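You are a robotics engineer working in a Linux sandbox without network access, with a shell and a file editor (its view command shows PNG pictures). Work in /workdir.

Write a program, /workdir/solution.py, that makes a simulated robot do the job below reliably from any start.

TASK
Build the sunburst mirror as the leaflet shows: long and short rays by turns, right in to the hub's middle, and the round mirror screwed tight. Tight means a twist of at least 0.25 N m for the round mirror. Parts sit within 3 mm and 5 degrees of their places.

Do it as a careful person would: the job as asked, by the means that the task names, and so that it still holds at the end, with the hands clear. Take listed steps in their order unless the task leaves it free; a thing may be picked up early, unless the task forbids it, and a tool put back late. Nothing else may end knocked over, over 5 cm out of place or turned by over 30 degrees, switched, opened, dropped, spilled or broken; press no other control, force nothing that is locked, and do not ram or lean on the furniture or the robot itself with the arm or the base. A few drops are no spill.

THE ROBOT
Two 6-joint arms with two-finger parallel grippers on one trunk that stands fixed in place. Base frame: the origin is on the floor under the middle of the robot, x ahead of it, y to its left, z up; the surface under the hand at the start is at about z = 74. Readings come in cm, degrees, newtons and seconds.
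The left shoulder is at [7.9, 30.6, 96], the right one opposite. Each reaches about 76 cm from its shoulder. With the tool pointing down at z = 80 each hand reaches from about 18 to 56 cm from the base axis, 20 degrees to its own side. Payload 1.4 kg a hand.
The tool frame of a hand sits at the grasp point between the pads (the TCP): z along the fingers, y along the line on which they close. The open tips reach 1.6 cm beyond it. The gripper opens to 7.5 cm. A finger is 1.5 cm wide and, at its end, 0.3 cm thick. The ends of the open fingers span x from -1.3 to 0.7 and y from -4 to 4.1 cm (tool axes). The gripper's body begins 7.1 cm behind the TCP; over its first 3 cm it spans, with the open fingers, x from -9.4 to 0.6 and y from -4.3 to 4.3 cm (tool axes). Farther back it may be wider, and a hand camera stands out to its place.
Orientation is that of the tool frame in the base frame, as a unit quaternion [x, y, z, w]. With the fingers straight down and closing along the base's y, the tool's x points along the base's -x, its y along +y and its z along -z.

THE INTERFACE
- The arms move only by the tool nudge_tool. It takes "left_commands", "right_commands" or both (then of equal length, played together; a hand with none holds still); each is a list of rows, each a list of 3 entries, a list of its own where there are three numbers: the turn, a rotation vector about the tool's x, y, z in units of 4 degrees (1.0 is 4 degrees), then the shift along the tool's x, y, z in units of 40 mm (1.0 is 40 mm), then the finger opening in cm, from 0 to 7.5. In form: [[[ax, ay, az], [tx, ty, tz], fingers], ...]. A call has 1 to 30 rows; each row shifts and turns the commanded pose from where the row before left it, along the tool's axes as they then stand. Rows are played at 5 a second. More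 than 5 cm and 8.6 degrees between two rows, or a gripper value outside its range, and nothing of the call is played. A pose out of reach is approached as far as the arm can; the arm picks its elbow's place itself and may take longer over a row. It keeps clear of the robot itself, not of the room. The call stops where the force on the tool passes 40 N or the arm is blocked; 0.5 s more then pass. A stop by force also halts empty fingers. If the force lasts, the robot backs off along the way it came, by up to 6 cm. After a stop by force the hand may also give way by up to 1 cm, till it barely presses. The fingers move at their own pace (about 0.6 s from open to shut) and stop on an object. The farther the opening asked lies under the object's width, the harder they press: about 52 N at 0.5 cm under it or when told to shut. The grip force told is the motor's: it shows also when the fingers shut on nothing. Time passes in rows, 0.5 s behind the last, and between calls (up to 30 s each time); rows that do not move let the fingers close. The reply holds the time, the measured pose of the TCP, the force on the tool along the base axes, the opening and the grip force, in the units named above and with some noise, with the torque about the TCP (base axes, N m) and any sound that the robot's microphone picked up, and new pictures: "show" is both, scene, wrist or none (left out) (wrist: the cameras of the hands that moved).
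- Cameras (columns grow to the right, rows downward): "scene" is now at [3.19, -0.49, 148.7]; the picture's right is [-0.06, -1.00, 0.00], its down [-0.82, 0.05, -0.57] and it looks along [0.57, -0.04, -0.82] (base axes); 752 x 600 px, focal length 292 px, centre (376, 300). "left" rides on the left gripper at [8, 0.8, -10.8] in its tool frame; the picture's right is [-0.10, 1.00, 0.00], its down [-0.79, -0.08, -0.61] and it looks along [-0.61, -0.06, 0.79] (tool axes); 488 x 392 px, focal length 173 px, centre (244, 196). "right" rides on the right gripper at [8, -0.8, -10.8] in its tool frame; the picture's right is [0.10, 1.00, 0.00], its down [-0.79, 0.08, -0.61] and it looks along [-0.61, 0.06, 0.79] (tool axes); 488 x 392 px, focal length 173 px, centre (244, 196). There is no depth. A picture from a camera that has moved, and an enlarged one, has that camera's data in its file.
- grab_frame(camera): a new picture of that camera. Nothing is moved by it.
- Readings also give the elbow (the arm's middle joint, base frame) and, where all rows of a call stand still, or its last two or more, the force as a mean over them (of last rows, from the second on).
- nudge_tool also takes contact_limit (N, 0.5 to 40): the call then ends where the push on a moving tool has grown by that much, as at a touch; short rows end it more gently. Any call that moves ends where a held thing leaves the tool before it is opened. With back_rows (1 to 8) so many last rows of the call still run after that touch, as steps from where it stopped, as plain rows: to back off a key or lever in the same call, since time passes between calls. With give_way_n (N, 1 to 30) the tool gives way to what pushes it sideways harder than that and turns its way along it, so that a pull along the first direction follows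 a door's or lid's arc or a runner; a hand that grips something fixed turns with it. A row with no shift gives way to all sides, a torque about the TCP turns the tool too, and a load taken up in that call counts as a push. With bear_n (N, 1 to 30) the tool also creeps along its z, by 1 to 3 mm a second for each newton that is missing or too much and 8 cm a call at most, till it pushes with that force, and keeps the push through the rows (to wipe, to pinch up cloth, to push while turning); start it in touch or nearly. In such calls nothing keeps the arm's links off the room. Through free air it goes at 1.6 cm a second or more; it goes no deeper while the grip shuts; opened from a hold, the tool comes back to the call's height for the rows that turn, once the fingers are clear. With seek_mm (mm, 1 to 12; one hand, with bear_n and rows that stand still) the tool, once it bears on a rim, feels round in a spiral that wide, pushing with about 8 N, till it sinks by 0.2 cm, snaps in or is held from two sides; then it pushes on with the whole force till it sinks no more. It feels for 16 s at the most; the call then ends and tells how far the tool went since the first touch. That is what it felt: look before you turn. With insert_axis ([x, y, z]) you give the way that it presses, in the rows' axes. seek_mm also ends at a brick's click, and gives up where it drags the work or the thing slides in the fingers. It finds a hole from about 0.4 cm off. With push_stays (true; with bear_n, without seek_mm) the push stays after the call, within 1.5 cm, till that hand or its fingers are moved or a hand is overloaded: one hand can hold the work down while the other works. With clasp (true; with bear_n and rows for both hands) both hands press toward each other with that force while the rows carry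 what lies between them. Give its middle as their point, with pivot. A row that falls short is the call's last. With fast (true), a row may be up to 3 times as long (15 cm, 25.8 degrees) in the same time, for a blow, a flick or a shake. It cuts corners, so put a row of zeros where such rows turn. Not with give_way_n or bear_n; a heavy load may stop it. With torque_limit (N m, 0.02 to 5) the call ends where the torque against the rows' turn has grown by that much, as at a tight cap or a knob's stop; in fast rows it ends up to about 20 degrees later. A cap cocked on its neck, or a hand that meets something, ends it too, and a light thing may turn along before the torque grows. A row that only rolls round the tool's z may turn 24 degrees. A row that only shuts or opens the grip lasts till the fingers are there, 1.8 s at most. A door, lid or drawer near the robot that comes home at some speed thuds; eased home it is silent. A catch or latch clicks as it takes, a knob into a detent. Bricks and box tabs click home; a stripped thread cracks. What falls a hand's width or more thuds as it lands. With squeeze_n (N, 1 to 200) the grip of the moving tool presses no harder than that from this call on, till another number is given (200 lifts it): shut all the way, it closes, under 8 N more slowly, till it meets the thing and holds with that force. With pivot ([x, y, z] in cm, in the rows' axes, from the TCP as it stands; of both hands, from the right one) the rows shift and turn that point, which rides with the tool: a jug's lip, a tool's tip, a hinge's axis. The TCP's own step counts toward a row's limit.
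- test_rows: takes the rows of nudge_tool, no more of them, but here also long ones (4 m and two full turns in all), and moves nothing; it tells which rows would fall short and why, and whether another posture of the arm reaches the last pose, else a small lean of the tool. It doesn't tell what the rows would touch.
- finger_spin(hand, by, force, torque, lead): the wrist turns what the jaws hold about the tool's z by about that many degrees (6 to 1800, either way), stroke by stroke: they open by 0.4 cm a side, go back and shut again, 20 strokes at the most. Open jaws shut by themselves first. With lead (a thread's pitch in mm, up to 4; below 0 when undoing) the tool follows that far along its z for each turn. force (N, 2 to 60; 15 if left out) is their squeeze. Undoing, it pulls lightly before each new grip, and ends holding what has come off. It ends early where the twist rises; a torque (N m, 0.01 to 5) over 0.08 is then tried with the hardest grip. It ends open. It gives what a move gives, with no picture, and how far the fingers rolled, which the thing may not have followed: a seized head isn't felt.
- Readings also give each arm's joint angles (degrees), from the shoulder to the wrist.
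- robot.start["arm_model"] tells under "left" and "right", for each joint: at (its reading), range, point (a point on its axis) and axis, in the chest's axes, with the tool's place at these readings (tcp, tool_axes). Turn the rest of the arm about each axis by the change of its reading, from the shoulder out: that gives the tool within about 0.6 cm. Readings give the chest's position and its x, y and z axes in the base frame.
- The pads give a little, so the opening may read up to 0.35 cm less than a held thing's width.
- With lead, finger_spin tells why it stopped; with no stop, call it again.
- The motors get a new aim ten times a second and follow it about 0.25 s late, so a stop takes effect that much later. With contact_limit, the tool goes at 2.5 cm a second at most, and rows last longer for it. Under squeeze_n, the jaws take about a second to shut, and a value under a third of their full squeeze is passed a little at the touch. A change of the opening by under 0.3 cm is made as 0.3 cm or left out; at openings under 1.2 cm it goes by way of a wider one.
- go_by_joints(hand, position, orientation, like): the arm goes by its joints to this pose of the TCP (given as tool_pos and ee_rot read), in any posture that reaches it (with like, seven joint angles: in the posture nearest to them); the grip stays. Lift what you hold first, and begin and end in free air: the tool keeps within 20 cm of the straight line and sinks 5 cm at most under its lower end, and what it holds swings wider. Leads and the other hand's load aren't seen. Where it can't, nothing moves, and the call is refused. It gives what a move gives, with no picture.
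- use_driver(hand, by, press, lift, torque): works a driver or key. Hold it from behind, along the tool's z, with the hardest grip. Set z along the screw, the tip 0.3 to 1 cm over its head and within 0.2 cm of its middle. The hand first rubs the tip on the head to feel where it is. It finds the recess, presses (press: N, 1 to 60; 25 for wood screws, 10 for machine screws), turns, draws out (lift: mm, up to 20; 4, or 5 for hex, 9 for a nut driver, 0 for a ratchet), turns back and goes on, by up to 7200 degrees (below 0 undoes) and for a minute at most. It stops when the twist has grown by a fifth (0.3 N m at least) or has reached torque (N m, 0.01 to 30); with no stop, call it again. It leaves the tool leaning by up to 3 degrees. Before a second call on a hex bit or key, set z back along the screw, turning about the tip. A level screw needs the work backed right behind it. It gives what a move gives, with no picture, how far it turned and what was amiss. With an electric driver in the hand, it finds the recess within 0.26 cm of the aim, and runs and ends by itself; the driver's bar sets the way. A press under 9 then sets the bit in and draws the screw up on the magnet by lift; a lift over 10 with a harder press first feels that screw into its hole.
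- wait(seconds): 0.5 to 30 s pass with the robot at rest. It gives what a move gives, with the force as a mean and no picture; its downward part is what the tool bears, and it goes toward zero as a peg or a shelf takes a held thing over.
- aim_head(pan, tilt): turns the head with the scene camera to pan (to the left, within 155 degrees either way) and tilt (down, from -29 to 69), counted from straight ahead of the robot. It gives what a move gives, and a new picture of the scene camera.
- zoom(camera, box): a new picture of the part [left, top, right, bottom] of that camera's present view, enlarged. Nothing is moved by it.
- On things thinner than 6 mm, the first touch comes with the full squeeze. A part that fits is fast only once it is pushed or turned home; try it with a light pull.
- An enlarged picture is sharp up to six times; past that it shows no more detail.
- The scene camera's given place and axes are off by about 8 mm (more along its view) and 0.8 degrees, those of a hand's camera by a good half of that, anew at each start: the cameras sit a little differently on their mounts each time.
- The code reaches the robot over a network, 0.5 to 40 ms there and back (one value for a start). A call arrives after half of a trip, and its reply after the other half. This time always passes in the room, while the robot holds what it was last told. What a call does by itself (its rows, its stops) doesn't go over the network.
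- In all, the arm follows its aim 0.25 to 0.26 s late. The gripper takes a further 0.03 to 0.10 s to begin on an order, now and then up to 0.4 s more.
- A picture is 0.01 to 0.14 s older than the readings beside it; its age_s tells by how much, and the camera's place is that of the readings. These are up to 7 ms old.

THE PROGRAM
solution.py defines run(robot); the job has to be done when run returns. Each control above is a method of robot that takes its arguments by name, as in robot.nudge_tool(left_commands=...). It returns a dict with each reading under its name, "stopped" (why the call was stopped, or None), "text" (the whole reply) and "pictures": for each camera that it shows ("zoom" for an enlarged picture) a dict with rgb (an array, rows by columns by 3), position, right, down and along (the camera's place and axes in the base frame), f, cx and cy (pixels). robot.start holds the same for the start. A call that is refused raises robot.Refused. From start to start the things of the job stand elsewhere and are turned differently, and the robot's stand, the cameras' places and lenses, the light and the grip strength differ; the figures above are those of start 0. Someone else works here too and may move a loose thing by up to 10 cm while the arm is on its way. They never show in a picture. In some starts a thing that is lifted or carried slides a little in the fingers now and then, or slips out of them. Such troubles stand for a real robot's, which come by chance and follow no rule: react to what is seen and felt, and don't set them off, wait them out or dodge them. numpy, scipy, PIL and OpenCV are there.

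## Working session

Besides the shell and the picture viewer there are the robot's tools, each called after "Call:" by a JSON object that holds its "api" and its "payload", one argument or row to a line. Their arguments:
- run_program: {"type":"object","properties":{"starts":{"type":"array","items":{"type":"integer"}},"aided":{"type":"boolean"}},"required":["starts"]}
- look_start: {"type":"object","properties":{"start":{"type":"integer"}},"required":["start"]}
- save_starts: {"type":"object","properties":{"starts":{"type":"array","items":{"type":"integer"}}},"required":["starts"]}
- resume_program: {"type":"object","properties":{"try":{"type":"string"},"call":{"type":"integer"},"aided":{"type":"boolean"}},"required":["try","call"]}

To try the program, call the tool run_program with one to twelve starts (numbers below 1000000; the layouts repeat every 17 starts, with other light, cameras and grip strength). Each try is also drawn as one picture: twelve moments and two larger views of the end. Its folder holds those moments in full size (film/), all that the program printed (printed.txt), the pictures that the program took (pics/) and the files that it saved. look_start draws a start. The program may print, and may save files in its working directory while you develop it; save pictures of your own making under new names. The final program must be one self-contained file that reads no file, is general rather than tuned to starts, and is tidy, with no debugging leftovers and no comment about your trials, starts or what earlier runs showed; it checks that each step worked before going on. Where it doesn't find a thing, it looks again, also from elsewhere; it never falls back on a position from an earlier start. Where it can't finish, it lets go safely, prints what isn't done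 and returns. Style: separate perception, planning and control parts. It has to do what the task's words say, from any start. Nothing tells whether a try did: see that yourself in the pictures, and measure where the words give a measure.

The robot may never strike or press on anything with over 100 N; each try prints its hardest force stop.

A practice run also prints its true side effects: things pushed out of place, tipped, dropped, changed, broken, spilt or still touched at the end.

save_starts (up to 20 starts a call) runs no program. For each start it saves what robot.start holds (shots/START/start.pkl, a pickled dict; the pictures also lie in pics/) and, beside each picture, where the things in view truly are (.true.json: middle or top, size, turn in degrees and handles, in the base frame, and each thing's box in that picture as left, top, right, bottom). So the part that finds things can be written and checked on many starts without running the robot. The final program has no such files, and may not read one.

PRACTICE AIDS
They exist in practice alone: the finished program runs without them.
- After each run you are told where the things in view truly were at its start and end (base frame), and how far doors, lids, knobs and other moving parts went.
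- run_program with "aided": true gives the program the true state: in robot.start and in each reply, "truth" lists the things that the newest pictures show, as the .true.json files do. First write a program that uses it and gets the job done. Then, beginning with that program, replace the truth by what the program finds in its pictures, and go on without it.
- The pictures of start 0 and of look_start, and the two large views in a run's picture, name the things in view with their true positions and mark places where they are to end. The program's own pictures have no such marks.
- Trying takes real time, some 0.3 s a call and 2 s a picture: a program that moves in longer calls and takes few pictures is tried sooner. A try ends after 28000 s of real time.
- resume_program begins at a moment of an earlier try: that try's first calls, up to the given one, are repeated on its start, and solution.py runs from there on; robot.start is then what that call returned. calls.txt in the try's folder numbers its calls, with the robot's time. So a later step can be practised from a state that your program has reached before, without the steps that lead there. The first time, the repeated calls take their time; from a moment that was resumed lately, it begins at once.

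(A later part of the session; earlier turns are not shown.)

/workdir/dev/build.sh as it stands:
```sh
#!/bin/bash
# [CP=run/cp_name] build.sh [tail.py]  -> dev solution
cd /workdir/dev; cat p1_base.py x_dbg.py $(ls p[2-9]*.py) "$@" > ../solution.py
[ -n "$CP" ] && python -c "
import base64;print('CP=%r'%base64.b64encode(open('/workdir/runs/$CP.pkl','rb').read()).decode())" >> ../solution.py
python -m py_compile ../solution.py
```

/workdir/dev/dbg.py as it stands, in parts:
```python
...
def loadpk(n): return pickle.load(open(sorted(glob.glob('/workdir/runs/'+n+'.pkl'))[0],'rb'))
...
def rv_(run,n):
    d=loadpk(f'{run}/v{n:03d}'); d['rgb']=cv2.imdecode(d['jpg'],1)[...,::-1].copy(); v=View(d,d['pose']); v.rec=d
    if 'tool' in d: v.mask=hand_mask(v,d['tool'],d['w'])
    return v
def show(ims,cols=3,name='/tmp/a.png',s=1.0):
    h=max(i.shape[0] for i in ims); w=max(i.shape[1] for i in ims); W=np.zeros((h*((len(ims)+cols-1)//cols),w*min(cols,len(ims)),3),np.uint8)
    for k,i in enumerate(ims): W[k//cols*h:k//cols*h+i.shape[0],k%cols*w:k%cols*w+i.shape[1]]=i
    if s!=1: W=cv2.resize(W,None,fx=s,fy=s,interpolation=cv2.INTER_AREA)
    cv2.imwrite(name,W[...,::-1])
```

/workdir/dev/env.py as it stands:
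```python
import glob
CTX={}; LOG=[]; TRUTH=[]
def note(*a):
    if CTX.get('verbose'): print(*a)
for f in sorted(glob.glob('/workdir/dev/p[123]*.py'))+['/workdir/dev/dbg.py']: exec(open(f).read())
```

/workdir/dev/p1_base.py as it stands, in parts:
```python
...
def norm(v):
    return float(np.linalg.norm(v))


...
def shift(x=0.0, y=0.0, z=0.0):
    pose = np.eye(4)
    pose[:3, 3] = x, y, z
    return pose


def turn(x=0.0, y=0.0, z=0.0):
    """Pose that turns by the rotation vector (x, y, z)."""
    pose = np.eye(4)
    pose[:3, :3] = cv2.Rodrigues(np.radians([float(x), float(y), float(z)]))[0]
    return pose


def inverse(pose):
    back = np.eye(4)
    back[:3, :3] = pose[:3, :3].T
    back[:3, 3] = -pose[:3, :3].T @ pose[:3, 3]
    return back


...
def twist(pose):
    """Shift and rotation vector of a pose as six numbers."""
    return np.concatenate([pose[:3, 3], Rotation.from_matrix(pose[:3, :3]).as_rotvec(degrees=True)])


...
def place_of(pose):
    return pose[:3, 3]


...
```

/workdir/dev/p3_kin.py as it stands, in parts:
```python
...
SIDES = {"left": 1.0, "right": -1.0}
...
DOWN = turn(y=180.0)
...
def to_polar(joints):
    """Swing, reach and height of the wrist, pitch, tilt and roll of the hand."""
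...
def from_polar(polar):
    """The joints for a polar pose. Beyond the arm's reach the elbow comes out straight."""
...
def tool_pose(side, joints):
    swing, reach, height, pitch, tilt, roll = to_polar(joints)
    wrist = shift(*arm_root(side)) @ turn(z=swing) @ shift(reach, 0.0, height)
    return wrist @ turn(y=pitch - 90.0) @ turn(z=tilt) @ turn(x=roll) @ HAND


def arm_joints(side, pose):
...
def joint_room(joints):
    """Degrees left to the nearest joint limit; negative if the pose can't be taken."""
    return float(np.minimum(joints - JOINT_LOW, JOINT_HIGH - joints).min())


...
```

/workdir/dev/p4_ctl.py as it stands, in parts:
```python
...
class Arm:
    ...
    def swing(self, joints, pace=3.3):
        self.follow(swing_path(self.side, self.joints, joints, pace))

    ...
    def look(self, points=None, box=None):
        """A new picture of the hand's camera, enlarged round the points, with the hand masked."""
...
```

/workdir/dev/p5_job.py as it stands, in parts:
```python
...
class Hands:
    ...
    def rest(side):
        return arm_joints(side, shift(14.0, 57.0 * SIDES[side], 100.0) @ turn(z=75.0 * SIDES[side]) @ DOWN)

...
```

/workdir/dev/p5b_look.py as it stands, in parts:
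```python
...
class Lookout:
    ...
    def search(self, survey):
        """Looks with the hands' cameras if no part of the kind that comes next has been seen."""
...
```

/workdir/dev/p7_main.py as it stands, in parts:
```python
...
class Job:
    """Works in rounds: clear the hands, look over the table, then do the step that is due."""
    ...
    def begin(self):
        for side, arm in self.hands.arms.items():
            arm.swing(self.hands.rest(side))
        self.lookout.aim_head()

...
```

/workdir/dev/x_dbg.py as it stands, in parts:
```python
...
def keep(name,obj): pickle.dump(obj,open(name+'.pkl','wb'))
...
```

Call:
{"api": "run_program", "payload": {
  "starts": [1],
  "aided": true
}}

```text
start 1: the program ran to its end; ended at 55 s after 657 calls; force stops 0; side effects: none; picture: runs/033_start1/film.png
truly, at the start (base frame, cm): slotted hub middle [39.7, 8.7, 75.6], turned 61.0 degrees; long ray middle [26.8, 33.7, 76.0], turned 86.0 degrees; short ray middle [26.4, -21.3, 76.0], turned -92.0 degrees; long ray middle [31.2, 33.4, 76.0], turned 86.0 degrees; short ray middle [31.1, -16.5, 75.8], turned 96.0 degrees; long ray middle [35.5, 33.0, 76.0], turned 86.0 degrees; short ray middle [35.1, -21.6, 76.0], turned -92.0 degrees; long ray middle [39.9, 32.7, 76.0], turned 86.0 degrees; short ray middle [39.5, -21.7, 76.0], turned -92.0 degrees; long ray middle [44.2, 32.4, 76.0], turned 86.0 degrees; short ray middle [43.8, -21.9, 76.0], turned -92.0 degrees; long ray middle [48.5, 32.1, 76.0], turned 86.0 degrees; short ray middle [48.2, -22.0, 76.0], turned -92.0 degrees; long ray middle [53.7, 35.1, 75.9], turned -90.0 degrees; short ray middle [52.5, -22.2, 76.0], turned -92.0 degrees; pearl rimmed plate middle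 [36.4, -36.0, 75.5], turned -92.0 degrees
truly, at the end (base frame, cm): slotted hub middle [39.7, 8.7, 75.6], turned 61.0 degrees; long ray middle [26.8, 33.7, 76.0], turned 86.0 degrees; short ray middle [26.4, -21.3, 76.0], turned -92.0 degrees; long ray middle [31.2, 33.4, 76.0], turned 86.0 degrees; short ray middle [31.1, -16.5, 75.8], turned 96.0 degrees; long ray middle [35.5, 33.0, 76.0], turned 86.0 degrees; short ray middle [35.1, -21.6, 76.0], turned -92.0 degrees; long ray middle [39.9, 32.7, 76.0], turned 86.0 degrees; short ray middle [39.5, -21.7, 76.0], turned -92.0 degrees; long ray middle [44.2, 32.4, 76.0], turned 86.0 degrees; short ray middle [43.8, -21.9, 76.0], turned -92.0 degrees; long ray middle [48.5, 32.1, 76.0], turned 86.0 degrees; short ray middle [48.2, -22.0, 76.0], turned -92.0 degrees; long ray middle [53.7, 35.1, 75.9], turned -90.0 degrees; short ray middle [52.5, -22.2, 76.0], turned -92.0 degrees; pearl rimmed plate middle [36.4, -36.0, 75.5], turned -92.0 degrees
```

```bash
cd /workdir/dev; cat > t35.py <<'E'
exec(open('/workdir/dev/env.py').read())
import re, collections
D=loadpk('033_start1/reach'); C=collections.Counter(); B=[]; OK=[]
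for side,Q,t,op in D:
    m=re.search(r'\(row (\d+): ([^;]*);',t); mir=np.array([SIDES[side],1,1,1,SIDES[side],SIDES[side]])
    if not m: C['ok' if 'every' in t else t[:80]]+=1; OK+=list(Q[2:]*mir); continue
    n=int(m.group(1)); C[(m.group(2),n<=3)]+=1
    if n>3: B.append((Q[n-1]*mir,m.group(2),side)); OK+=list(Q[2:n-1]*mir)
    elif 0: print(np.round(Q[n-1]),t[:150])
if __name__=='__main__':
  for k,v in C.items(): print(k,v)
  for why in set(b[1] for b in B):
    P=np.array([to_polar(b[0]) for b in B if b[1]==why]); J=np.array([b[0] for b in B if b[1]==why]); print(why)
    for s in range(-85,85,10):
        k=(P[:,0]>=s)&(P[:,0]<s+10)
        if k.any(): print(s,k.sum(),'reach',np.percentile(P[k,1],[0,25,50,75,100]),'elbow',np.percentile(J[k,2],[0,50,100]))
E
python t35.py
```

```text
ok 149
("the arm would meet the robot's body", False) 390
("the arm would meet the robot's body", True) 111
the arm would meet the robot's body
-85 4 reach [13.   13.75 15.   16.25 17.  ] elbow [135.65 139.3  142.16]
-75 15 reach [13.  29.  32.  36.5 39. ] elbow [101.01 119.35 149.82]
-65 49 reach [14. 22. 28. 36. 39.] elbow [ 91.58 132.99 159.49]
-55 63 reach [15.  22.  27.  31.5 37. ] elbow [ 96.28 134.79 157.33]
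-45 64 reach [13.   21.75 24.   26.   33.  ] elbow [118.12 142.44 158.56]
-35 57 reach [13. 19. 22. 25. 28.] elbow [125.03 146.78 159.82]
-25 51 reach [13.  17.5 19.  21.  25. ] elbow [136.07 150.23 159.95]
-15 26 reach [15.   17.   18.   19.75 24.  ] elbow [136.92 150.26 159.34]
-5 4 reach [13.   16.   18.5  20.75 23.  ] elbow [142.86 146.48 155.94]
5 9 reach [13. 19. 20. 22. 24.] elbow [141.65 149.7  157.01]
15 6 reach [13.   17.5  20.   21.75 22.  ] elbow [141.04 148.08 157.51]
25 8 reach [14.  18.5 21.5 24.  27. ] elbow [136.71 145.91 158.43]
35 12 reach [14.   17.5  20.   22.75 27.  ] elbow [130.71 148.31 157.  ]
45 3 reach [19.  20.5 22.  23.  24. ] elbow [143.39 146.9  157.78]
55 8 reach [17.   19.75 23.5  24.25 26.  ] elbow [130.26 140.53 157.13]
65 10 reach [16.   18.5  21.5  22.75 26.  ] elbow [129.98 138.3  155.39]
75 1 reach [22. 22. 22. 22. 22.] elbow [158.3 158.3 158.3]
```

```bash
cd /workdir/dev; cat > t36.py <<'E'
__name__='x'; exec(open('/workdir/dev/t35.py').read())
from scipy.optimize import least_squares
def mid(q): p=to_polar(q); p[1]+=.5; return from_polar(p)
TB=np.array([tool_pose('left',mid(b[0])) for b in B]); TO=np.array([tool_pose('left',q) for q in OK[::5]])
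def gaps(x,T,parts=False):
    S=x[:16].reshape(4,4); P=np.einsum('nij,kj->nki',T[:,:3,:3],S[:,:3])+T[:,None,:3,3]
    trunk=np.hypot(P[...,0]-x[16],P[...,1])-x[17]
    bar=np.sqrt((P[...,0]-x[18])**2+np.maximum(np.abs(P[...,1])-x[21],0)**2+np.maximum(P[...,2]-x[19],0)**2+np.maximum(x[22]-P[...,2],0)**2)-x[20]
    G=np.stack([trunk,bar],-1)-S[:,3][:,None]
    return G if parts else G.min((1,2))
x0=np.array([-4.4,0,-10,6, 8,0,-12,4, -4.4,0,-17,5, 0,0,-1,3, 0,12, 4,92,6,30,88.])
f=lambda x:np.r_[gaps(x,TB),np.minimum(gaps(x,TO),0),0.02*(x-x0)]
r=least_squares(f,x0,loss='soft_l1',f_scale=.5); x=r.x; print(x[:16].reshape(4,4),x[16:]); g=gaps(x,TB); print(np.percentile(g,[0,2,10,50,90,98,100]),np.percentile(gaps(x,TO),[0,1,5]))
G=gaps(x,TB,True).reshape(len(TB),-1).argmin(1); print(np.bincount(G,minlength=8).reshape(4,2))
for k in np.argsort(-np.abs(g))[:10]: print(g[k].round(1),G[k],to_polar(B[k][0]).round(0),TB[k][:3,3].round(0))
E
python t36.py
```

```text
[[ -4.3    0.21  -6.42  12.66]
 [  8.4    0.71 -12.27   7.19]
 [ -5.79  -1.21 -17.38   6.89]
 [ -0.23  -1.23  -0.92   8.95]] [-75.25  68.97  13.34  83.97  -2.36  40.87  83.78]
[-3.64 -1.96 -0.94  0.07  1.32  3.91  7.31] [-2.42 -0.55  0.37]
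[[  4 208]
 [  1  84]
 [  0   1]
 [  0  92]]
7.3 7 [-39.  17.  12. 153.  18.  -2.] [25. 21. 92.]
6.8 7 [-22.  16.  13. 154.  -5. -13.] [24. 20. 92.]
5.9 3 [ 18.  17.   9. 152. -23.   1.] [28. 30. 89.]
5.3 7 [-31.  13.   9. 153.  28. -34.] [24. 26. 89.]
5.1 7 [-20.  19.   9. 177.  29. -16.] [24. 31. 89.]
4.2 7 [-20.  14.   9. 152.  -1.  18.] [24. 24. 88.]
4.1 3 [-16.  14.   8. 143.  19. -18.] [27. 28. 89.]
3.9 7 [-18.  19.   9. 176.  12. -11.] [22. 28. 89.]
3.9 7 [  3.  17.  10. 174.  23. -29.] [21. 35. 89.]
3.7 7 [ 38.  14.  11. 163.  -4. -26.] [20. 37. 90.]
```

```bash
cd /workdir/dev; cat > t36.py <<'E'
__name__='x'; exec(open('/workdir/dev/t35.py').read())
from scipy.optimize import least_squares
def mid(q): p=to_polar(q); p[1]+=.5; return from_polar(p)
TB=np.array([tool_pose('left',mid(b[0])) for b in B]); TO=np.array([tool_pose('left',q) for q in OK[::3]])
def seg(P,a,b):
    a,b=np.array(a),np.array(b); t=np.clip((P-a)@(b-a)/((b-a)@(b-a)),0,1); return np.linalg.norm(P-a-t[...,None]*(b-a),axis=-1)
def gaps(x,T,parts=False):
    S=x[:20].reshape(5,4); P=np.einsum('nij,kj->nki',T[:,:3,:3],S[:,:3])+T[:,None,:3,3]; y=x[20:]
    G=np.stack([seg(P,[y[0],0,y[1]],[y[0],0,y[2]])-y[3], seg(P,[y[4],-y[5],y[6]],[y[4],y[5],y[6]])-y[7], seg(P,[6,30,y[8]],[6,30,y[9]])-y[10]],-1)-S[:,3][:,None]
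    return G if parts else G.min((1,2))
best=None
for seed in range(6):
    x0=np.array([-4.4,3,-9,6, -4.4,-3,-9,6, 8,0,-12,4, -4.4,0,-17,5, 0,0,-1,4, 0,70,100,12, 4,30,88,7, 85,96,6.])
    f=lambda x:np.r_[gaps(x,TB),np.minimum(gaps(x,TO),0),0.15*(x-x0)]
    r=least_squares(f,x0+np.random.default_rng(seed).normal(0,1.5,len(x0)),loss='soft_l1',f_scale=.5,max_nfev=60)
    if best is None or r.cost<best.cost: best=r
x=best.x; print(x[:20].reshape(5,4),x[20:]); g=gaps(x,TB); print(np.percentile(g,[0,2,10,50,90,98,100]),np.percentile(gaps(x,TO),[0,1,5]))
G=gaps(x,TB,True).reshape(len(TB),-1).argmin(1); print(np.bincount(G,minlength=15).reshape(5,3))
for k in np.argsort(-np.abs(g))[:8]: print(g[k].round(1),G[k],to_polar(B[k][0]).round(0),TB[k][:3,3].round(0))
E
python t36.py
```

```text
[[ -4.35  -0.05  -6.58   7.17]
 [ -0.42  -3.25   0.18   2.  ]
 [  8.99   0.72 -12.09   1.5 ]
 [ -3.95   0.39 -16.91   4.39]
 [ -0.03   3.83  -0.32   1.72]] [ -5.76  70.   100.     4.64  12.67  40.46  83.17   3.62  85.    98.69   5.47]
[-2.99 -1.44 -0.78  0.09  0.82  1.49  2.28] [-2.51 -0.27  0.61]
[[  0 184   8]
 [  0  43   5]
 [  0  77  31]
 [  0   1   0]
 [  0  39   2]]
-3.0 1 [-61.  26.   3. 189.  -4. 104.] [21. 10. 82.]
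2.3 7 [ 63.  23.  -1. 161.   0.  20.] [16. 53. 78.]
-2.2 1 [ 42.  19.  -3. 195. -22.  44.] [17. 36. 78.]
-2.1 1 [-59.  30.  -3. 170.  -8. -57.] [17.  1. 76.]
2.0 7 [ 80.  22.  -5. 145.  17.  -5.] [ 7. 59. 76.]
-1.9 8 [-15.  18.  -3. 184.   6. -11.] [19. 28. 77.]
1.8 1 [ 55.  24.  -4. 178.  -1. -53.] [22. 46. 75.]
1.7 13 [ 36.  26.  -4. 195.  11. -28.] [20. 42. 77.]
```

```bash
cd /workdir/dev; cat > e14.py <<'E'
def run(robot):
    job=Job(robot); job.begin(); H=job.hands; rng=np.random.default_rng(1); out=[]
    arm=H.arms['left']
    for p in ([-35,48,14,205,0,180*0],[-35,48,14,205,0,100],[-35,48,14,205,0,-100],[10,45,10,200,0,0]):
        arm.swing(from_polar(p)); arm.look()
    for side in ['left']:
        arm=H.arms[side]; sg=SIDES[side]
        arm.swing(from_polar([0,40,8,180,0,0]))
        for k in range(800):
            T=shift(0,rng.uniform(-12,50),rng.uniform(75,77.5) if k%3 else rng.uniform(77,86))@turn(*rng.normal(0,13 if k%2 else 5,2))@turn(z=rng.uniform(-130,100))@DOWN
            Q=[arm_joints(side,shift(x)@T) for x in np.arange(32.,17,-.55)]
            good=[joint_room(q)>0 for q in Q]
            if not good[0]: continue
            Q=Q[:good.index(False)] if False in good else Q
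            if len(Q)<5: continue
            q0=arm.aim; Q=([q0+(Q[0]-q0)*t for t in (.5,.8)]+Q)[:30]
            rows=[]; last=tool_pose(side,q0); op=[7.5,3.6,3.6,1.2][k%4]
            for q in Q:
                T=tool_pose(side,q); s=twist(inverse(last)@T); last=T; rows.append([(s[3:]/4).tolist(),(s[:3]/4).tolist(),op])
            r=robot.test_rows(**{side+'_commands':rows}); out.append((side,np.array(Q),r['text'],op))
        arm.swing(H.rest(side))
    keep('reach',out)
E
./build.sh e14.py
```

```text
(no output)
```

Call:
{"api": "run_program", "payload": {
  "starts": [1],
  "aided": true
}}

```text
start 1: the program ran to its end; ended at 76 s after 704 calls; force stops 0; side effects: none; picture: runs/034_start1/film.png
truly, at the start (base frame, cm): slotted hub middle [39.7, 8.7, 75.6], turned 61.0 degrees; long ray middle [26.8, 33.7, 76.0], turned 86.0 degrees; short ray middle [26.4, -21.3, 76.0], turned -92.0 degrees; long ray middle [31.2, 33.4, 76.0], turned 86.0 degrees; short ray middle [31.1, -16.5, 75.8], turned 96.0 degrees; long ray middle [35.5, 33.0, 76.0], turned 86.0 degrees; short ray middle [35.1, -21.6, 76.0], turned -92.0 degrees; long ray middle [39.9, 32.7, 76.0], turned 86.0 degrees; short ray middle [39.5, -21.7, 76.0], turned -92.0 degrees; long ray middle [44.2, 32.4, 76.0], turned 86.0 degrees; short ray middle [43.8, -21.9, 76.0], turned -92.0 degrees; long ray middle [48.5, 32.1, 76.0], turned 86.0 degrees; short ray middle [48.2, -22.0, 76.0], turned -92.0 degrees; long ray middle [53.7, 35.1, 75.9], turned -90.0 degrees; short ray middle [52.5, -22.2, 76.0], turned -92.0 degrees; pearl rimmed plate middle [36.4, -36.0, 75.5], turned -92.0 degrees
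truly, at the end (base frame, cm): slotted hub middle [39.7, 8.7, 75.6], turned 61.0 degrees; long ray middle [26.8, 33.7, 76.0], turned 86.0 degrees; short ray middle [26.4, -21.3, 76.0], turned -92.0 degrees; long ray middle [31.2, 33.4, 76.0], turned 86.0 degrees; short ray middle [31.1, -16.5, 75.8], turned 96.0 degrees; long ray middle [35.5, 33.0, 76.0], turned 86.0 degrees; short ray middle [35.1, -21.6, 76.0], turned -92.0 degrees; long ray middle [39.9, 32.7, 76.0], turned 86.0 degrees; short ray middle [39.5, -21.7, 76.0], turned -92.0 degrees; long ray middle [44.2, 32.4, 76.0], turned 86.0 degrees; short ray middle [43.8, -21.9, 76.0], turned -92.0 degrees; long ray middle [48.5, 32.1, 76.0], turned 86.0 degrees; short ray middle [48.2, -22.0, 76.0], turned -92.0 degrees; long ray middle [53.7, 35.1, 75.9], turned -90.0 degrees; short ray middle [52.5, -22.2, 76.0], turned -92.0 degrees; pearl rimmed plate middle [36.4, -36.0, 75.5], turned -92.0 degrees
```

```bash
cd /workdir/dev; python - <<'E'
exec(open('/workdir/dev/env.py').read())
show([rv_('034_start1',n).rgb for n in range(4)],4,s=.7)
E
```

```text
(no output)
```

View /tmp/a.png

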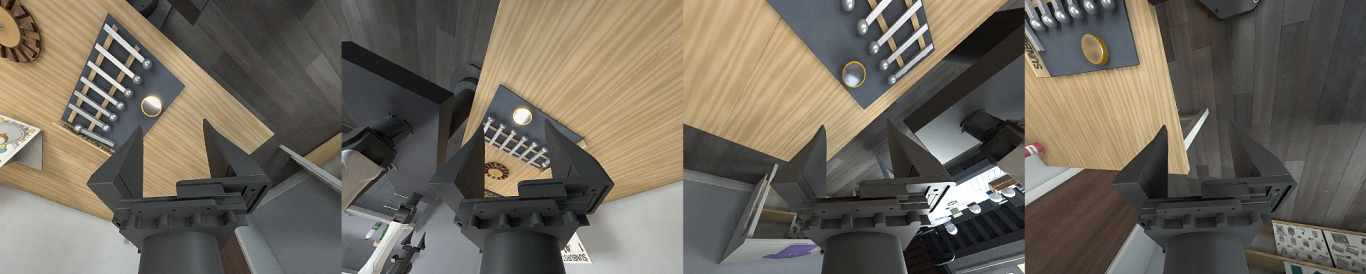

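```bash
cd /workdir/dev; cat > t36.py <<'E'
exec(open('/workdir/dev/env.py').read())
import re
from scipy.optimize import least_squares
TB=[];TO=[];OB=[];OO=[]
for run in ('033_start1','034_start1'):
  for side,Q,t,op in loadpk(run+'/reach'):
    m=re.search(r'\(row (\d+): ([^;]*);',t); mir=np.array([SIDES[side],1,1,1,SIDES[side],SIDES[side]]); Q=Q*mir
    n=int(m.group(1)) if m else len(Q)+1
    if m and n>3: TB.append(tool_pose('left',(Q[n-1]+Q[n-2])/2)); OB.append(op)
    if n>3:
        for q in Q[2:n-1][::-1][:7:3]: TO.append(tool_pose('left',q)); OO.append(op)
TB,TO,OB,OO=map(np.array,(TB,TO,OB,OO)); print(len(TB),len(TO))
def seg(P,a,b):
    a,b=np.array(a),np.array(b); t=np.clip((P-a)@(b-a)/((b-a)@(b-a)),0,1); return np.linalg.norm(P-a-t[...,None]*(b-a),axis=-1)
K=6
def gaps(x,T,O,parts=False):
    S=x[:4*K].reshape(K,4); y=x[4*K:]
    L=np.concatenate([S[None,:,:3]+0*O[:,None,None]]); L=L.copy(); L[:,:2,1]+=O[:,None]/2*y[7]
    L=np.concatenate([L,L*[1,-1,1]],1); P=np.einsum('nij,nkj->nki',T[:,:3,:3],L)+T[:,None,:3,3]
    d=np.stack([P[...,0]-y[0],np.abs(P[...,1])-y[1],np.abs(P[...,2]-y[2])-y[3]],-1); box=np.linalg.norm(np.maximum(d,0),axis=-1)+np.minimum(d.max(-1),0)
    G=np.stack([box, seg(P,[6,30,80],[6,30,y[4]])-y[5]],-1)-np.tile(S[:,3],2)[:,None]
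    return G if parts else G.min((1,2))
if __name__=='__main__':
  best=None
  for seed in range(4):
    x0=np.array([0,1,0,1.5, -2,2,-4,2.5, -5.5,2,-9,4, 8,1,-12,2.5, -4.4,0,-16,4.5, -3,3,-9,3,  15,42,83,1.5, 97,6,0,1.])
    f=lambda x:np.r_[gaps(x,TB,OB),np.minimum(gaps(x,TO,OO),0),0.15*(x-x0)]
    r=least_squares(f,x0+np.random.default_rng(seed).normal(0,.7,len(x0)),loss='soft_l1',f_scale=.4,max_nfev=40)
    if best is None or r.cost<best.cost: best=r
  x=best.x; print(x[:4*K].reshape(K,4),x[4*K:]); g=gaps(x,TB,OB); print(np.percentile(g,[0,2,10,50,90,98,100]),np.percentile(gaps(x,TO,OO),[0,1,5]))
  G=gaps(x,TB,OB,True).reshape(len(TB),-1).argmin(1); print(np.bincount(G,minlength=4*K).reshape(2*K,2).T)
  for k in np.argsort(-np.abs(g))[:6]: print(g[k].round(1),G[k],OB[k],twist(TB[k]@DOWN).round(0))
E
time python t36.py
```

```text
707 3073
[[ -3.84   2.07  -2.02   2.77]
 [ -1.06   3.1   -6.64   2.74]
 [ -4.79   3.41  -9.4    2.62]
 [  3.99   2.18 -11.51   2.61]
 [ -5.26  -1.26 -15.84   2.63]
 [ -4.54   3.94 -10.76   2.6 ]] [36.73 54.43 87.44 -2.46 99.89  5.77  0.    0.47]
[-1.31 -0.26 -0.12  0.11  0.82  1.91  4.01] [-1.44 -0.25 -0.13]
[[45 35 55 86  4 98 36 47 68 84  8 94]
 [ 4 11  0 13  0  0  4  5  0  9  0  1]]
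4.0 7 7.5 [ 25.  21.  92.   7. -32. -32.]
3.5 19 7.5 [ 14.  14.  91. -25.   3. -49.]
3.3 0 7.5 [ 28.  30.  89. -18. -31.  11.]
3.0 7 7.5 [ 20.  18.  90.  11. -24. -40.]
2.6 7 7.5 [ 24.  20.  92. -13. -23. -10.]
2.6 7 7.5 [ 20.  17.  91.   7. -26. -43.]
real	0m57.525s
user	1m4.101s
sys	0m5.576s
```

```bash
cd /workdir/dev; python - <<'E'
__name__='x'; exec(open('t36.py').read())
TO,OO=TO[::3],OO[::3]
best=None
for seed in range(4):
    x0=np.array([0,1,0,1.5, -2,2,-4,2.5, -5.5,2,-9,4, 8,1,-12,2.5, -4.4,0,-16,4.5, -3,3,-9,3,  15,42,82+2*seed,2.5, 97,6,0,1.])
    lo=x0-6; hi=x0+6; lo[27]=1; lo[24]=12; hi[24]=18; lo[3:24:4]=.5; hi[27]=12
    f=lambda x:np.r_[gaps(x,TB,OB),np.minimum(gaps(x,TO,OO),0),0.1*(x-x0)]
    r=least_squares(f,x0,bounds=(lo,hi),loss='soft_l1',f_scale=.4,max_nfev=40)
    if best is None or r.cost<best.cost: best=r
x=best.x; print(x[:4*K].reshape(K,4),x[4*K:]); g=gaps(x,TB,OB); print(np.percentile(g,[0,2,10,50,90,98,100]),np.percentile(gaps(x,TO,OO),[0,1,5]))
G=gaps(x,TB,OB,True).reshape(len(TB),-1).argmin(1); print(np.bincount(G,minlength=4*K).reshape(2*K,2).T)
for k in np.argsort(-np.abs(g))[:6]: print(g[k].round(1),G[k],OB[k],twist(TB[k]@DOWN).round(0))
E
```

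```text
707 3073
[[ -0.7   -3.4    4.3    0.74]
 [  3.6    8.    -2.44   0.5 ]
 [ -7.65   4.72  -3.     0.5 ]
 [ 11.54   6.95  -7.62   0.5 ]
 [ -0.29  -0.   -17.26   9.14]
 [ -0.66   3.49  -3.13   0.51]] [ 18.    43.89  81.52   1.   103.     1.81   0.     1.78]
[-2.9  -1.43 -1.07  0.13  2.17  3.82  7.47] [-2.48 -1.46 -1.27]
[[ 32 111   4  73  29  20  48 146  47 110  15  32]
 [  0   9   0   9   4   0   0   5   0   8   5   0]]
7.5 14 3.6 [  32.   24.   84.  -14.    8. -107.]
7.3 14 1.2 [ 29.  32.  84. -16.  16. -54.]
6.5 2 3.6 [30. 29. 86. -0. 11. 48.]
6.4 18 1.2 [30. 44. 79.  7. 17.  7.]
5.3 2 1.2 [28. 27. 82. 18. 11. 43.]
4.9 2 7.5 [29. 32. 83. 11.  1. 51.]
```

```bash
cd /workdir/dev; python - <<'E'
__name__='x'; exec(open('t36.py').read())
P=TB[:,:3,3]; yaw=np.degrees(np.arctan2(-TB[:,1,0],-TB[:,0,0])); tilt=np.degrees(np.arccos(-TB[:,2,2]))
print('yaw of (-tool x): 0 = camera toward the robot')
for nm,k0 in (('low',(P[:,2]<78)&(tilt<10)),('high',(P[:,2]>80)&(tilt<12))):
  print(nm)
  for a in range(-150,150,30):
    k=k0&(yaw>=a)&(yaw<a+30)
    if k.any(): o=np.argsort(P[k,1])[::max(1,k.sum()//12)]; print(a,' '.join(f'{y:.0f}:{x:.1f}'+(f'/{z:.0f}' if nm=='high' else '') for x,y,z in P[k][o]))
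E
```

```text
707 3073
yaw of (-tool x): 0 = camera toward the robot
low
-150 14:22.4 14:21.8 19:26.8 20:26.2
-120 0:24.7 13:24.3 15:23.5 18:25.1 23:28.4 23:29.0 26:29.0 27:25.0 28:31.2 31:31.7
-90 11:17.4 14:20.2 15:20.2 16:21.3 19:24.0 21:26.8 22:30.1 23:25.7 24:27.9 26:28.4 28:30.1 30:31.2 31:22.0 34:31.2 35:31.7 36:31.2 40:31.7
-60 9:17.4 12:19.1 13:20.2 16:21.3 18:21.7 19:23.5 24:24.6 26:26.8 30:26.8 34:29.5 34:31.7 36:31.2 41:30.1
-30 10:19.6 14:20.2 18:22.4 20:18.9 22:22.9 23:23.5 24:25.1 26:25.1 28:18.8 30:20.1 34:26.8 37:28.4
0 -4:18.1 10:18.5 11:18.5 13:21.3 21:25.7 21:26.2 22:19.5 24:26.2 28:29.0 31:31.7 35:30.6 37:26.2
30 6:21.2 10:19.6 12:20.2 13:22.9 14:22.9 14:21.8 15:22.9 15:24.6 16:24.6 20:26.2 20:20.7 22:27.3 22:27.9 22:28.4 23:28.4 24:29.0 24:29.5 26:29.5 29:31.2 30:30.6 36:29.0
60 9:21.3 16:27.3 17:25.1 17:27.9 17:25.7 17:29.5 18:26.8 19:26.2 19:27.9 20:27.9 20:27.9 23:31.7 23:29.5 27:30.6 28:31.2 28:31.7 29:31.7 33:31.7 34:31.2 36:30.6
90 46:22.1
high
-150 6:20.1/87 14:23.4/83
-120 19:20.2/86 21:24.6/83 24:27.3/82
-90 15:20.2/87 20:20.5/85 24:21.8/85 25:26.8/82 28:27.3/80 29:27.9/85 36:30.6/82 40:29.0/81
-60 8:19.8/87 11:20.7/84 11:19.6/81 14:20.7/81 16:18.0/81 19:20.2/84 20:17.4/86 21:20.0/85 27:23.5/86 30:26.8/82 32:20.1/83 35:30.1/84 38:30.6/81
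-30 14:17.6/87 15:22.4/81 17:24.0/81 20:20.7/84 20:25.7/84 29:25.1/81 41:17.0/83 49:11.0/81
0 -3:16.4/88 11:17.9/87 17:17.1/86 22:24.6/82 22:25.7/81 28:21.2/89 47:15.9/85
30 11:20.9/80 18:18.8/88 18:19.9/86 20:24.6/82 22:19.7/87 23:19.4/84 23:20.2/86 24:26.2/84 27:27.9/84 29:29.5/86 32:31.7/84 32:29.0/83 36:15.8/92
60 17:20.7/82 21:21.3/85 30:30.6/83
90 30:18.7/91 31:18.6/89
```

```bash
cd /workdir/dev; python - <<'E'
__name__='x'; exec(open('t36.py').read())
P=TB[:,:3,3]; yaw=np.degrees(np.arctan2(-TB[:,1,0],-TB[:,0,0])); tilt=np.degrees(np.arccos(-TB[:,2,2]))
k=np.nonzero((P[:,2]<78)&(tilt<10)&(np.abs(P[:,1]-28)<7))[0]
for i in k[np.argsort(P[k,0])][::3]:
    q=arm_joints('left',TB[i]); print(P[i].round(1),int(yaw[i]),OB[i],q.round(0),to_polar(q)[1:4].round(1))
D=loadpk('034_start1/reach'); print([d[2] for d in D if 'row 4,' in d[2][:40]][:3])
E
```

```text
707 3073
[18.8 27.6 76.8] -4 2.0 [-15.   9. 154.  21.   6. -11.] [ 18.5  -3.  184.2]
[21.9 25.1 76.3] -51 7.5 [-24.   9. 154.  14.   0.  27.] [ 19.5  -2.9 176.9]
[22.9 21.6 76. ] -14 3.6 [-26.  19. 142.  22.   2. -12.] [ 24.   -3.5 182.6]
[25.  27.  77.8] -107 2.0 [-17.   6. 151.  25.  -6.  91.] [ 19.5  -1.3 182. ]
[25.1 25.6 76. ] -16 7.5 [-19.  16. 146.  16.   8.  -2.] [ 23.1  -3.3 177.1]
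[25.7 21.3 77.4] 14 3.6 [-17.  15. 141.  21.  -1. -31.] [ 24.5  -1.9 177.7]
[26.2 21.4 77.1] 27 3.6 [-17.  20. 136.  29.   3. -45.] [ 26.1  -2.4 184. ]
[26.2 24.1 75.6] 4 3.6 [ -8.  21. 140.  19.  -7. -13.] [ 25.2  -4.  180.1]
[26.8 22.  77.2] 16 7.5 [-15.  16. 140.  21.   0. -32.] [ 25.   -2.  176.9]
[26.8 29.9 75.5] -31 3.6 [ -1.  21. 139.  22.  -6.  30.] [ 25.2  -3.9 182.1]
[27.3 29.9 76.6] 6 3.6 [  0.  22. 135.  26.   1.  -7.] [ 26.5  -3.  182.9]
[27.9 22.1 75.4] 39 7.5 [-11.  19. 142.  14.  -0. -50.] [ 24.6  -3.9 175.9]
[28.4 22.3 77.3] 35 1.2 [-12.  14. 142.  18.   2. -48.] [ 24.7  -1.7 174. ]
[28.4 23.4 76.9] 48 7.5 [-12.  18. 137.  25.   7. -61.] [ 25.7  -2.2 180.9]
[29.  23.9 75.9] 53 7.5 [ -4.  20. 140.  18.  -2. -58.] [ 25.1  -3.5 178.1]
[29.5 24.5 76.1] 56 3.6 [ -4.  20. 139.  19.   1. -61.] [ 25.5  -3.2 178.3]
[29.5 26.  77.2] 48 3.6 [ -1.  24. 130.  31.  -2. -49.] [ 28.1  -2.7 185.5]
[30.6 26.5 75.6] 62 1.2 [  5.  24. 137.  19.  -7. -57.] [ 26.5  -4.4 179.8]
[31.2 30.4 77. ] -85 3.6 [ -6.  20. 134.  29.  -4.  80.] [ 26.7  -2.2 183.2]
[31.2 34.1 75.8] 75 1.2 [ 15.  30. 124.  35.   3. -60.] [ 30.1  -3.9 188.8]
[31.7 22.8 76.6] 87 3.6 [ -6.  21. 136.  25.  -0. -94.] [ 26.5  -2.8 181.6]
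[31.7 31.1 75.4] -95 3.6 [ -6.  23. 135.  25.  -2.  90.] [ 26.5  -3.8 183.4]
[31.7 34.7 76.3] -60 3.6 [  4.  22. 133.  24.  -4.  64.] [ 27.7  -2.8 179.4]
["left hand would fall short: row 4, 5, 6, 7, 8, 9, 10, 11, 12, 13, 14, 15, 16, 17, 18, 19, 20, 21, 22, 23, 24 (row 4: the arm would meet the robot's body; short by 0.6 cm and 0.0 degrees; no clear posture reaches the last pose from here)", 'left hand would fall short: row 4, 5, 6, 7, 8, 9, 10, 11, 12, 13, 14, 15, 16, 17, 18, 19, 20, 21, 22, 23, 24, 25, 26, 27, 28 (row 4: joint 1 at its end (1 is at the shoulder); short by 0.7 cm and 0.0 degrees; no clear posture reaches the last pose from here)', 'left hand would fall short: row 4, 5, 6, 7, 8, 9, 10, 11, 12, 13, 14, 15, 16, 17, 18, 19, 20, 21 (row 4: joint 6 at its end (1 is at the shoulder); short by 0.6 cm and 1.0 degrees; no clear posture reaches the last pose from here)']
```

```bash
cd /workdir/dev; cat > e14.py <<'E'
def run(robot):
    job=Job(robot); job.begin(); H=job.hands; rng=np.random.default_rng(1); out=[]
    for side in ['left']:
        arm=H.arms[side]; sg=SIDES[side]
        arm.swing(from_polar([0,38,2,180,0,0]))
        for k in range(1100):
            T=shift(0,rng.uniform(-14,56),rng.uniform(74.8,77.5) if k%3 else rng.uniform(77,90))@turn(*rng.normal(0,14 if k%2 else 5,2))@turn(z=rng.uniform(-130,110))@DOWN
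            Q=[arm_joints(side,shift(x)@T) for x in np.arange(32.,12,-.7)]
            good=[joint_room(q)>0 for q in Q]
            if not good[0]: continue
            Q=Q[:good.index(False)] if False in good else Q
            if len(Q)<5: continue
            last=tool_pose(side,arm.aim); first=tool_pose(side,Q[0]); P=[shift(*(place_of(first)-place_of(last))*.5)@last]; P.append(shift(*(place_of(first)-place_of(last))*-.5)@first)
            Q=([arm_joints(side,p) for p in P]+Q)[:30]; P=(P+[tool_pose(side,q) for q in Q[2:]])
            rows=[]; op=[7.5,3.6,3.6,1.2][k%4]
            for T in P:
                s=twist(inverse(last)@T); last=T; rows.append([(s[3:]/4).tolist(),(s[:3]/4).tolist(),op])
            r=robot.test_rows(**{side+'_commands':rows}); out.append((side,np.array(Q),r['text'],op))
        arm.swing(H.rest(side))
    keep('reach',out)
E
./build.sh e14.py
```

```text
(no output)
```

Call:
{"api": "run_program", "payload": {
  "starts": [1],
  "aided": true
}}

```text
start 1: the program ran to its end; ended at 58 s after 907 calls; force stops 0; side effects: none; picture: runs/035_start1/film.png
truly, at the start (base frame, cm): slotted hub middle [39.7, 8.7, 75.6], turned 61.0 degrees; long ray middle [26.8, 33.7, 76.0], turned 86.0 degrees; short ray middle [26.4, -21.3, 76.0], turned -92.0 degrees; long ray middle [31.2, 33.4, 76.0], turned 86.0 degrees; short ray middle [31.1, -16.5, 75.8], turned 96.0 degrees; long ray middle [35.5, 33.0, 76.0], turned 86.0 degrees; short ray middle [35.1, -21.6, 76.0], turned -92.0 degrees; long ray middle [39.9, 32.7, 76.0], turned 86.0 degrees; short ray middle [39.5, -21.7, 76.0], turned -92.0 degrees; long ray middle [44.2, 32.4, 76.0], turned 86.0 degrees; short ray middle [43.8, -21.9, 76.0], turned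 -92.0 degrees; long ray middle [48.5, 32.1, 76.0], turned 86.0 degrees; short ray middle [48.2, -22.0, 76.0], turned -92.0 degrees; long ray middle [53.7, 35.1, 75.9], turned -90.0 degrees; short ray middle [52.5, -22.2, 76.0], turned -92.0 degrees; pearl rimmed plate middle [36.4, -36.0, 75.5], turned -92.0 degrees
truly, at the end (base frame, cm): slotted hub middle [39.7, 8.7, 75.6], turned 61.0 degrees; long ray middle [26.8, 33.7, 76.0], turned 86.0 degrees; short ray middle [26.4, -21.3, 76.0], turned -92.0 degrees; long ray middle [31.2, 33.4, 76.0], turned 86.0 degrees; short ray middle [31.1, -16.5, 75.8], turned 96.0 degrees; long ray middle [35.5, 33.0, 76.0], turned 86.0 degrees; short ray middle [35.1, -21.6, 76.0], turned -92.0 degrees; long ray middle [39.9, 32.7, 76.0], turned 86.0 degrees; short ray middle [39.5, -21.7, 76.0], turned -92.0 degrees; long ray middle [44.2, 32.4, 76.0], turned 86.0 degrees; short ray middle [43.8, -21.9, 76.0], turned -92.0 degrees; long ray middle [48.5, 32.1, 76.0], turned 86.0 degrees; short ray middle [48.2, -22.0, 76.0], turned -92.0 degrees; long ray middle [53.7, 35.1, 75.9], turned -90.0 degrees; short ray middle [52.5, -22.2, 76.0], turned -92.0 degrees; pearl rimmed plate middle [36.4, -36.0, 75.5], turned -92.0 degrees
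```

```bash
cd /workdir/dev; sed -i "s/for run in ('033_start1','034_start1'):/for run in ('035_start1',):/" t36.py; python - <<'E'
__name__='x'; exec(open('t36.py').read())
import collections; print(collections.Counter((m.group(2),int(m.group(1))<=3) for d in loadpk('035_start1/reach') for m in [re.search(r'\(row (\d+): ([^;]*);',d[2])] if m))
P=TB[:,:3,3]; yaw=np.degrees(np.arctan2(-TB[:,1,0],-TB[:,0,0])); tilt=np.degrees(np.arccos(-TB[:,2,2]))
for nm,k0 in (('low',(P[:,2]<78)&(tilt<8)),):
  for a in range(-150,150,30):
    k=k0&(yaw>=a)&(yaw<a+30)
    if k.any(): o=np.argsort(P[k,1])[::max(1,k.sum()//12)]; print(a,' '.join(f'{y:.0f}:{x:.1f}' for x,y,z in P[k][o]))
TO,OO=TO[::2],OO[::2]
best=None
for seed in range(4):
    x0=np.array([0,1,0,1.5, -2,2,-4,2.5, -5.5,2,-9,4, 8,1,-12,2.5, -4.4,0,-16,4.5, -3,3,-9,3,  15,42,82+2*seed,2.5, 97,6,0,1.])
    lo=x0-6; hi=x0+6; lo[27]=1; lo[24]=10; hi[24]=20; lo[3:24:4]=.5; hi[27]=12
    f=lambda x:np.r_[gaps(x,TB,OB),np.minimum(gaps(x,TO,OO),0),0.1*(x-x0)]
    r=least_squares(f,x0,bounds=(lo,hi),loss='soft_l1',f_scale=.4,max_nfev=40)
    if best is None or r.cost<best.cost: best=r
x=best.x; print(x[:4*K].reshape(K,4),x[4*K:]); g=gaps(x,TB,OB); print(np.percentile(g,[0,2,10,50,90,98,100]),np.percentile(gaps(x,TO,OO),[0,1,5]))
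G=gaps(x,TB,OB,True).reshape(len(TB),-1).argmin(1); print(np.bincount(G,minlength=4*K).reshape(2*K,2).T)
E
```

```text
736 2674
Counter({("the arm would meet the robot's body", False): 736})
-150 3:26.0 7:26.0 12:26.7 15:26.0 18:26.0 27:26.7
-120 -12:23.2 -10:25.3 -9:24.6 -6:24.6 -4:25.3 -3:23.2 -2:26.0 0:25.3 12:23.9 22:25.3 25:24.6 26:23.9 28:22.5
-90 -9:22.5 -5:21.8 -2:21.8 5:21.8 6:22.5 11:21.8 15:22.5 19:21.8 23:22.5 27:22.5 29:21.9 38:22.5 38:21.9
-60 -12:23.9 -8:20.4 -6:20.4 1:21.8 7:21.8 9:24.6 13:21.1 15:20.4 18:21.8 21:23.2 30:20.5 35:21.8 39:21.8 43:21.8 50:18.3
-30 -12:26.0 -8:26.0 -6:26.0 7:19.0 9:18.3 13:19.7 20:25.4 25:26.1 29:26.8 34:26.1 36:18.4 41:19.0 49:18.3
0 -12:26.1 -8:24.6 -4:17.6 -0:19.7 1:17.6 10:26.7 12:18.3 16:18.3 22:16.9 24:19.7 26:19.1 32:20.5 34:26.1 39:18.3
30 -14:21.1 -2:21.1 -0:23.9 1:21.1 3:19.7 5:21.1 7:21.1 15:23.2 22:21.2 25:24.0 29:21.2 38:19.7 40:21.1 46:14.8
60 11:21.8 17:22.5 19:21.9 21:21.8 22:21.8 24:21.9 27:21.9 28:21.9 29:22.6 31:21.8 32:21.9 40:21.8 42:23.2 48:19.0
90 22:24.0 25:23.3 32:22.5 33:22.5 35:23.9 35:23.2 37:22.5 37:23.9 43:22.5 47:16.9 48:17.6
[[  0.27   3.82   0.77   1.65]
 [  0.08   4.43  -2.7    1.93]
 [ -7.6    3.79  -6.38   3.81]
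 [  8.37   0.47 -12.54   2.53]
 [ -4.29  -0.   -16.95   4.44]
 [ -0.24   5.44  -5.64   2.16]] [ 15.03  42.95  82.63   2.97 101.71   3.86   0.     0.01]
[-1.77 -0.66 -0.37  0.02  0.41  0.83  1.84] [-1.44 -0.29 -0.02]
[[ 44  37  13  71   2 118  38  54  88  74   0 165]
 [  0   0   0  19   0   2   0   0   0  11   0   0]]
```

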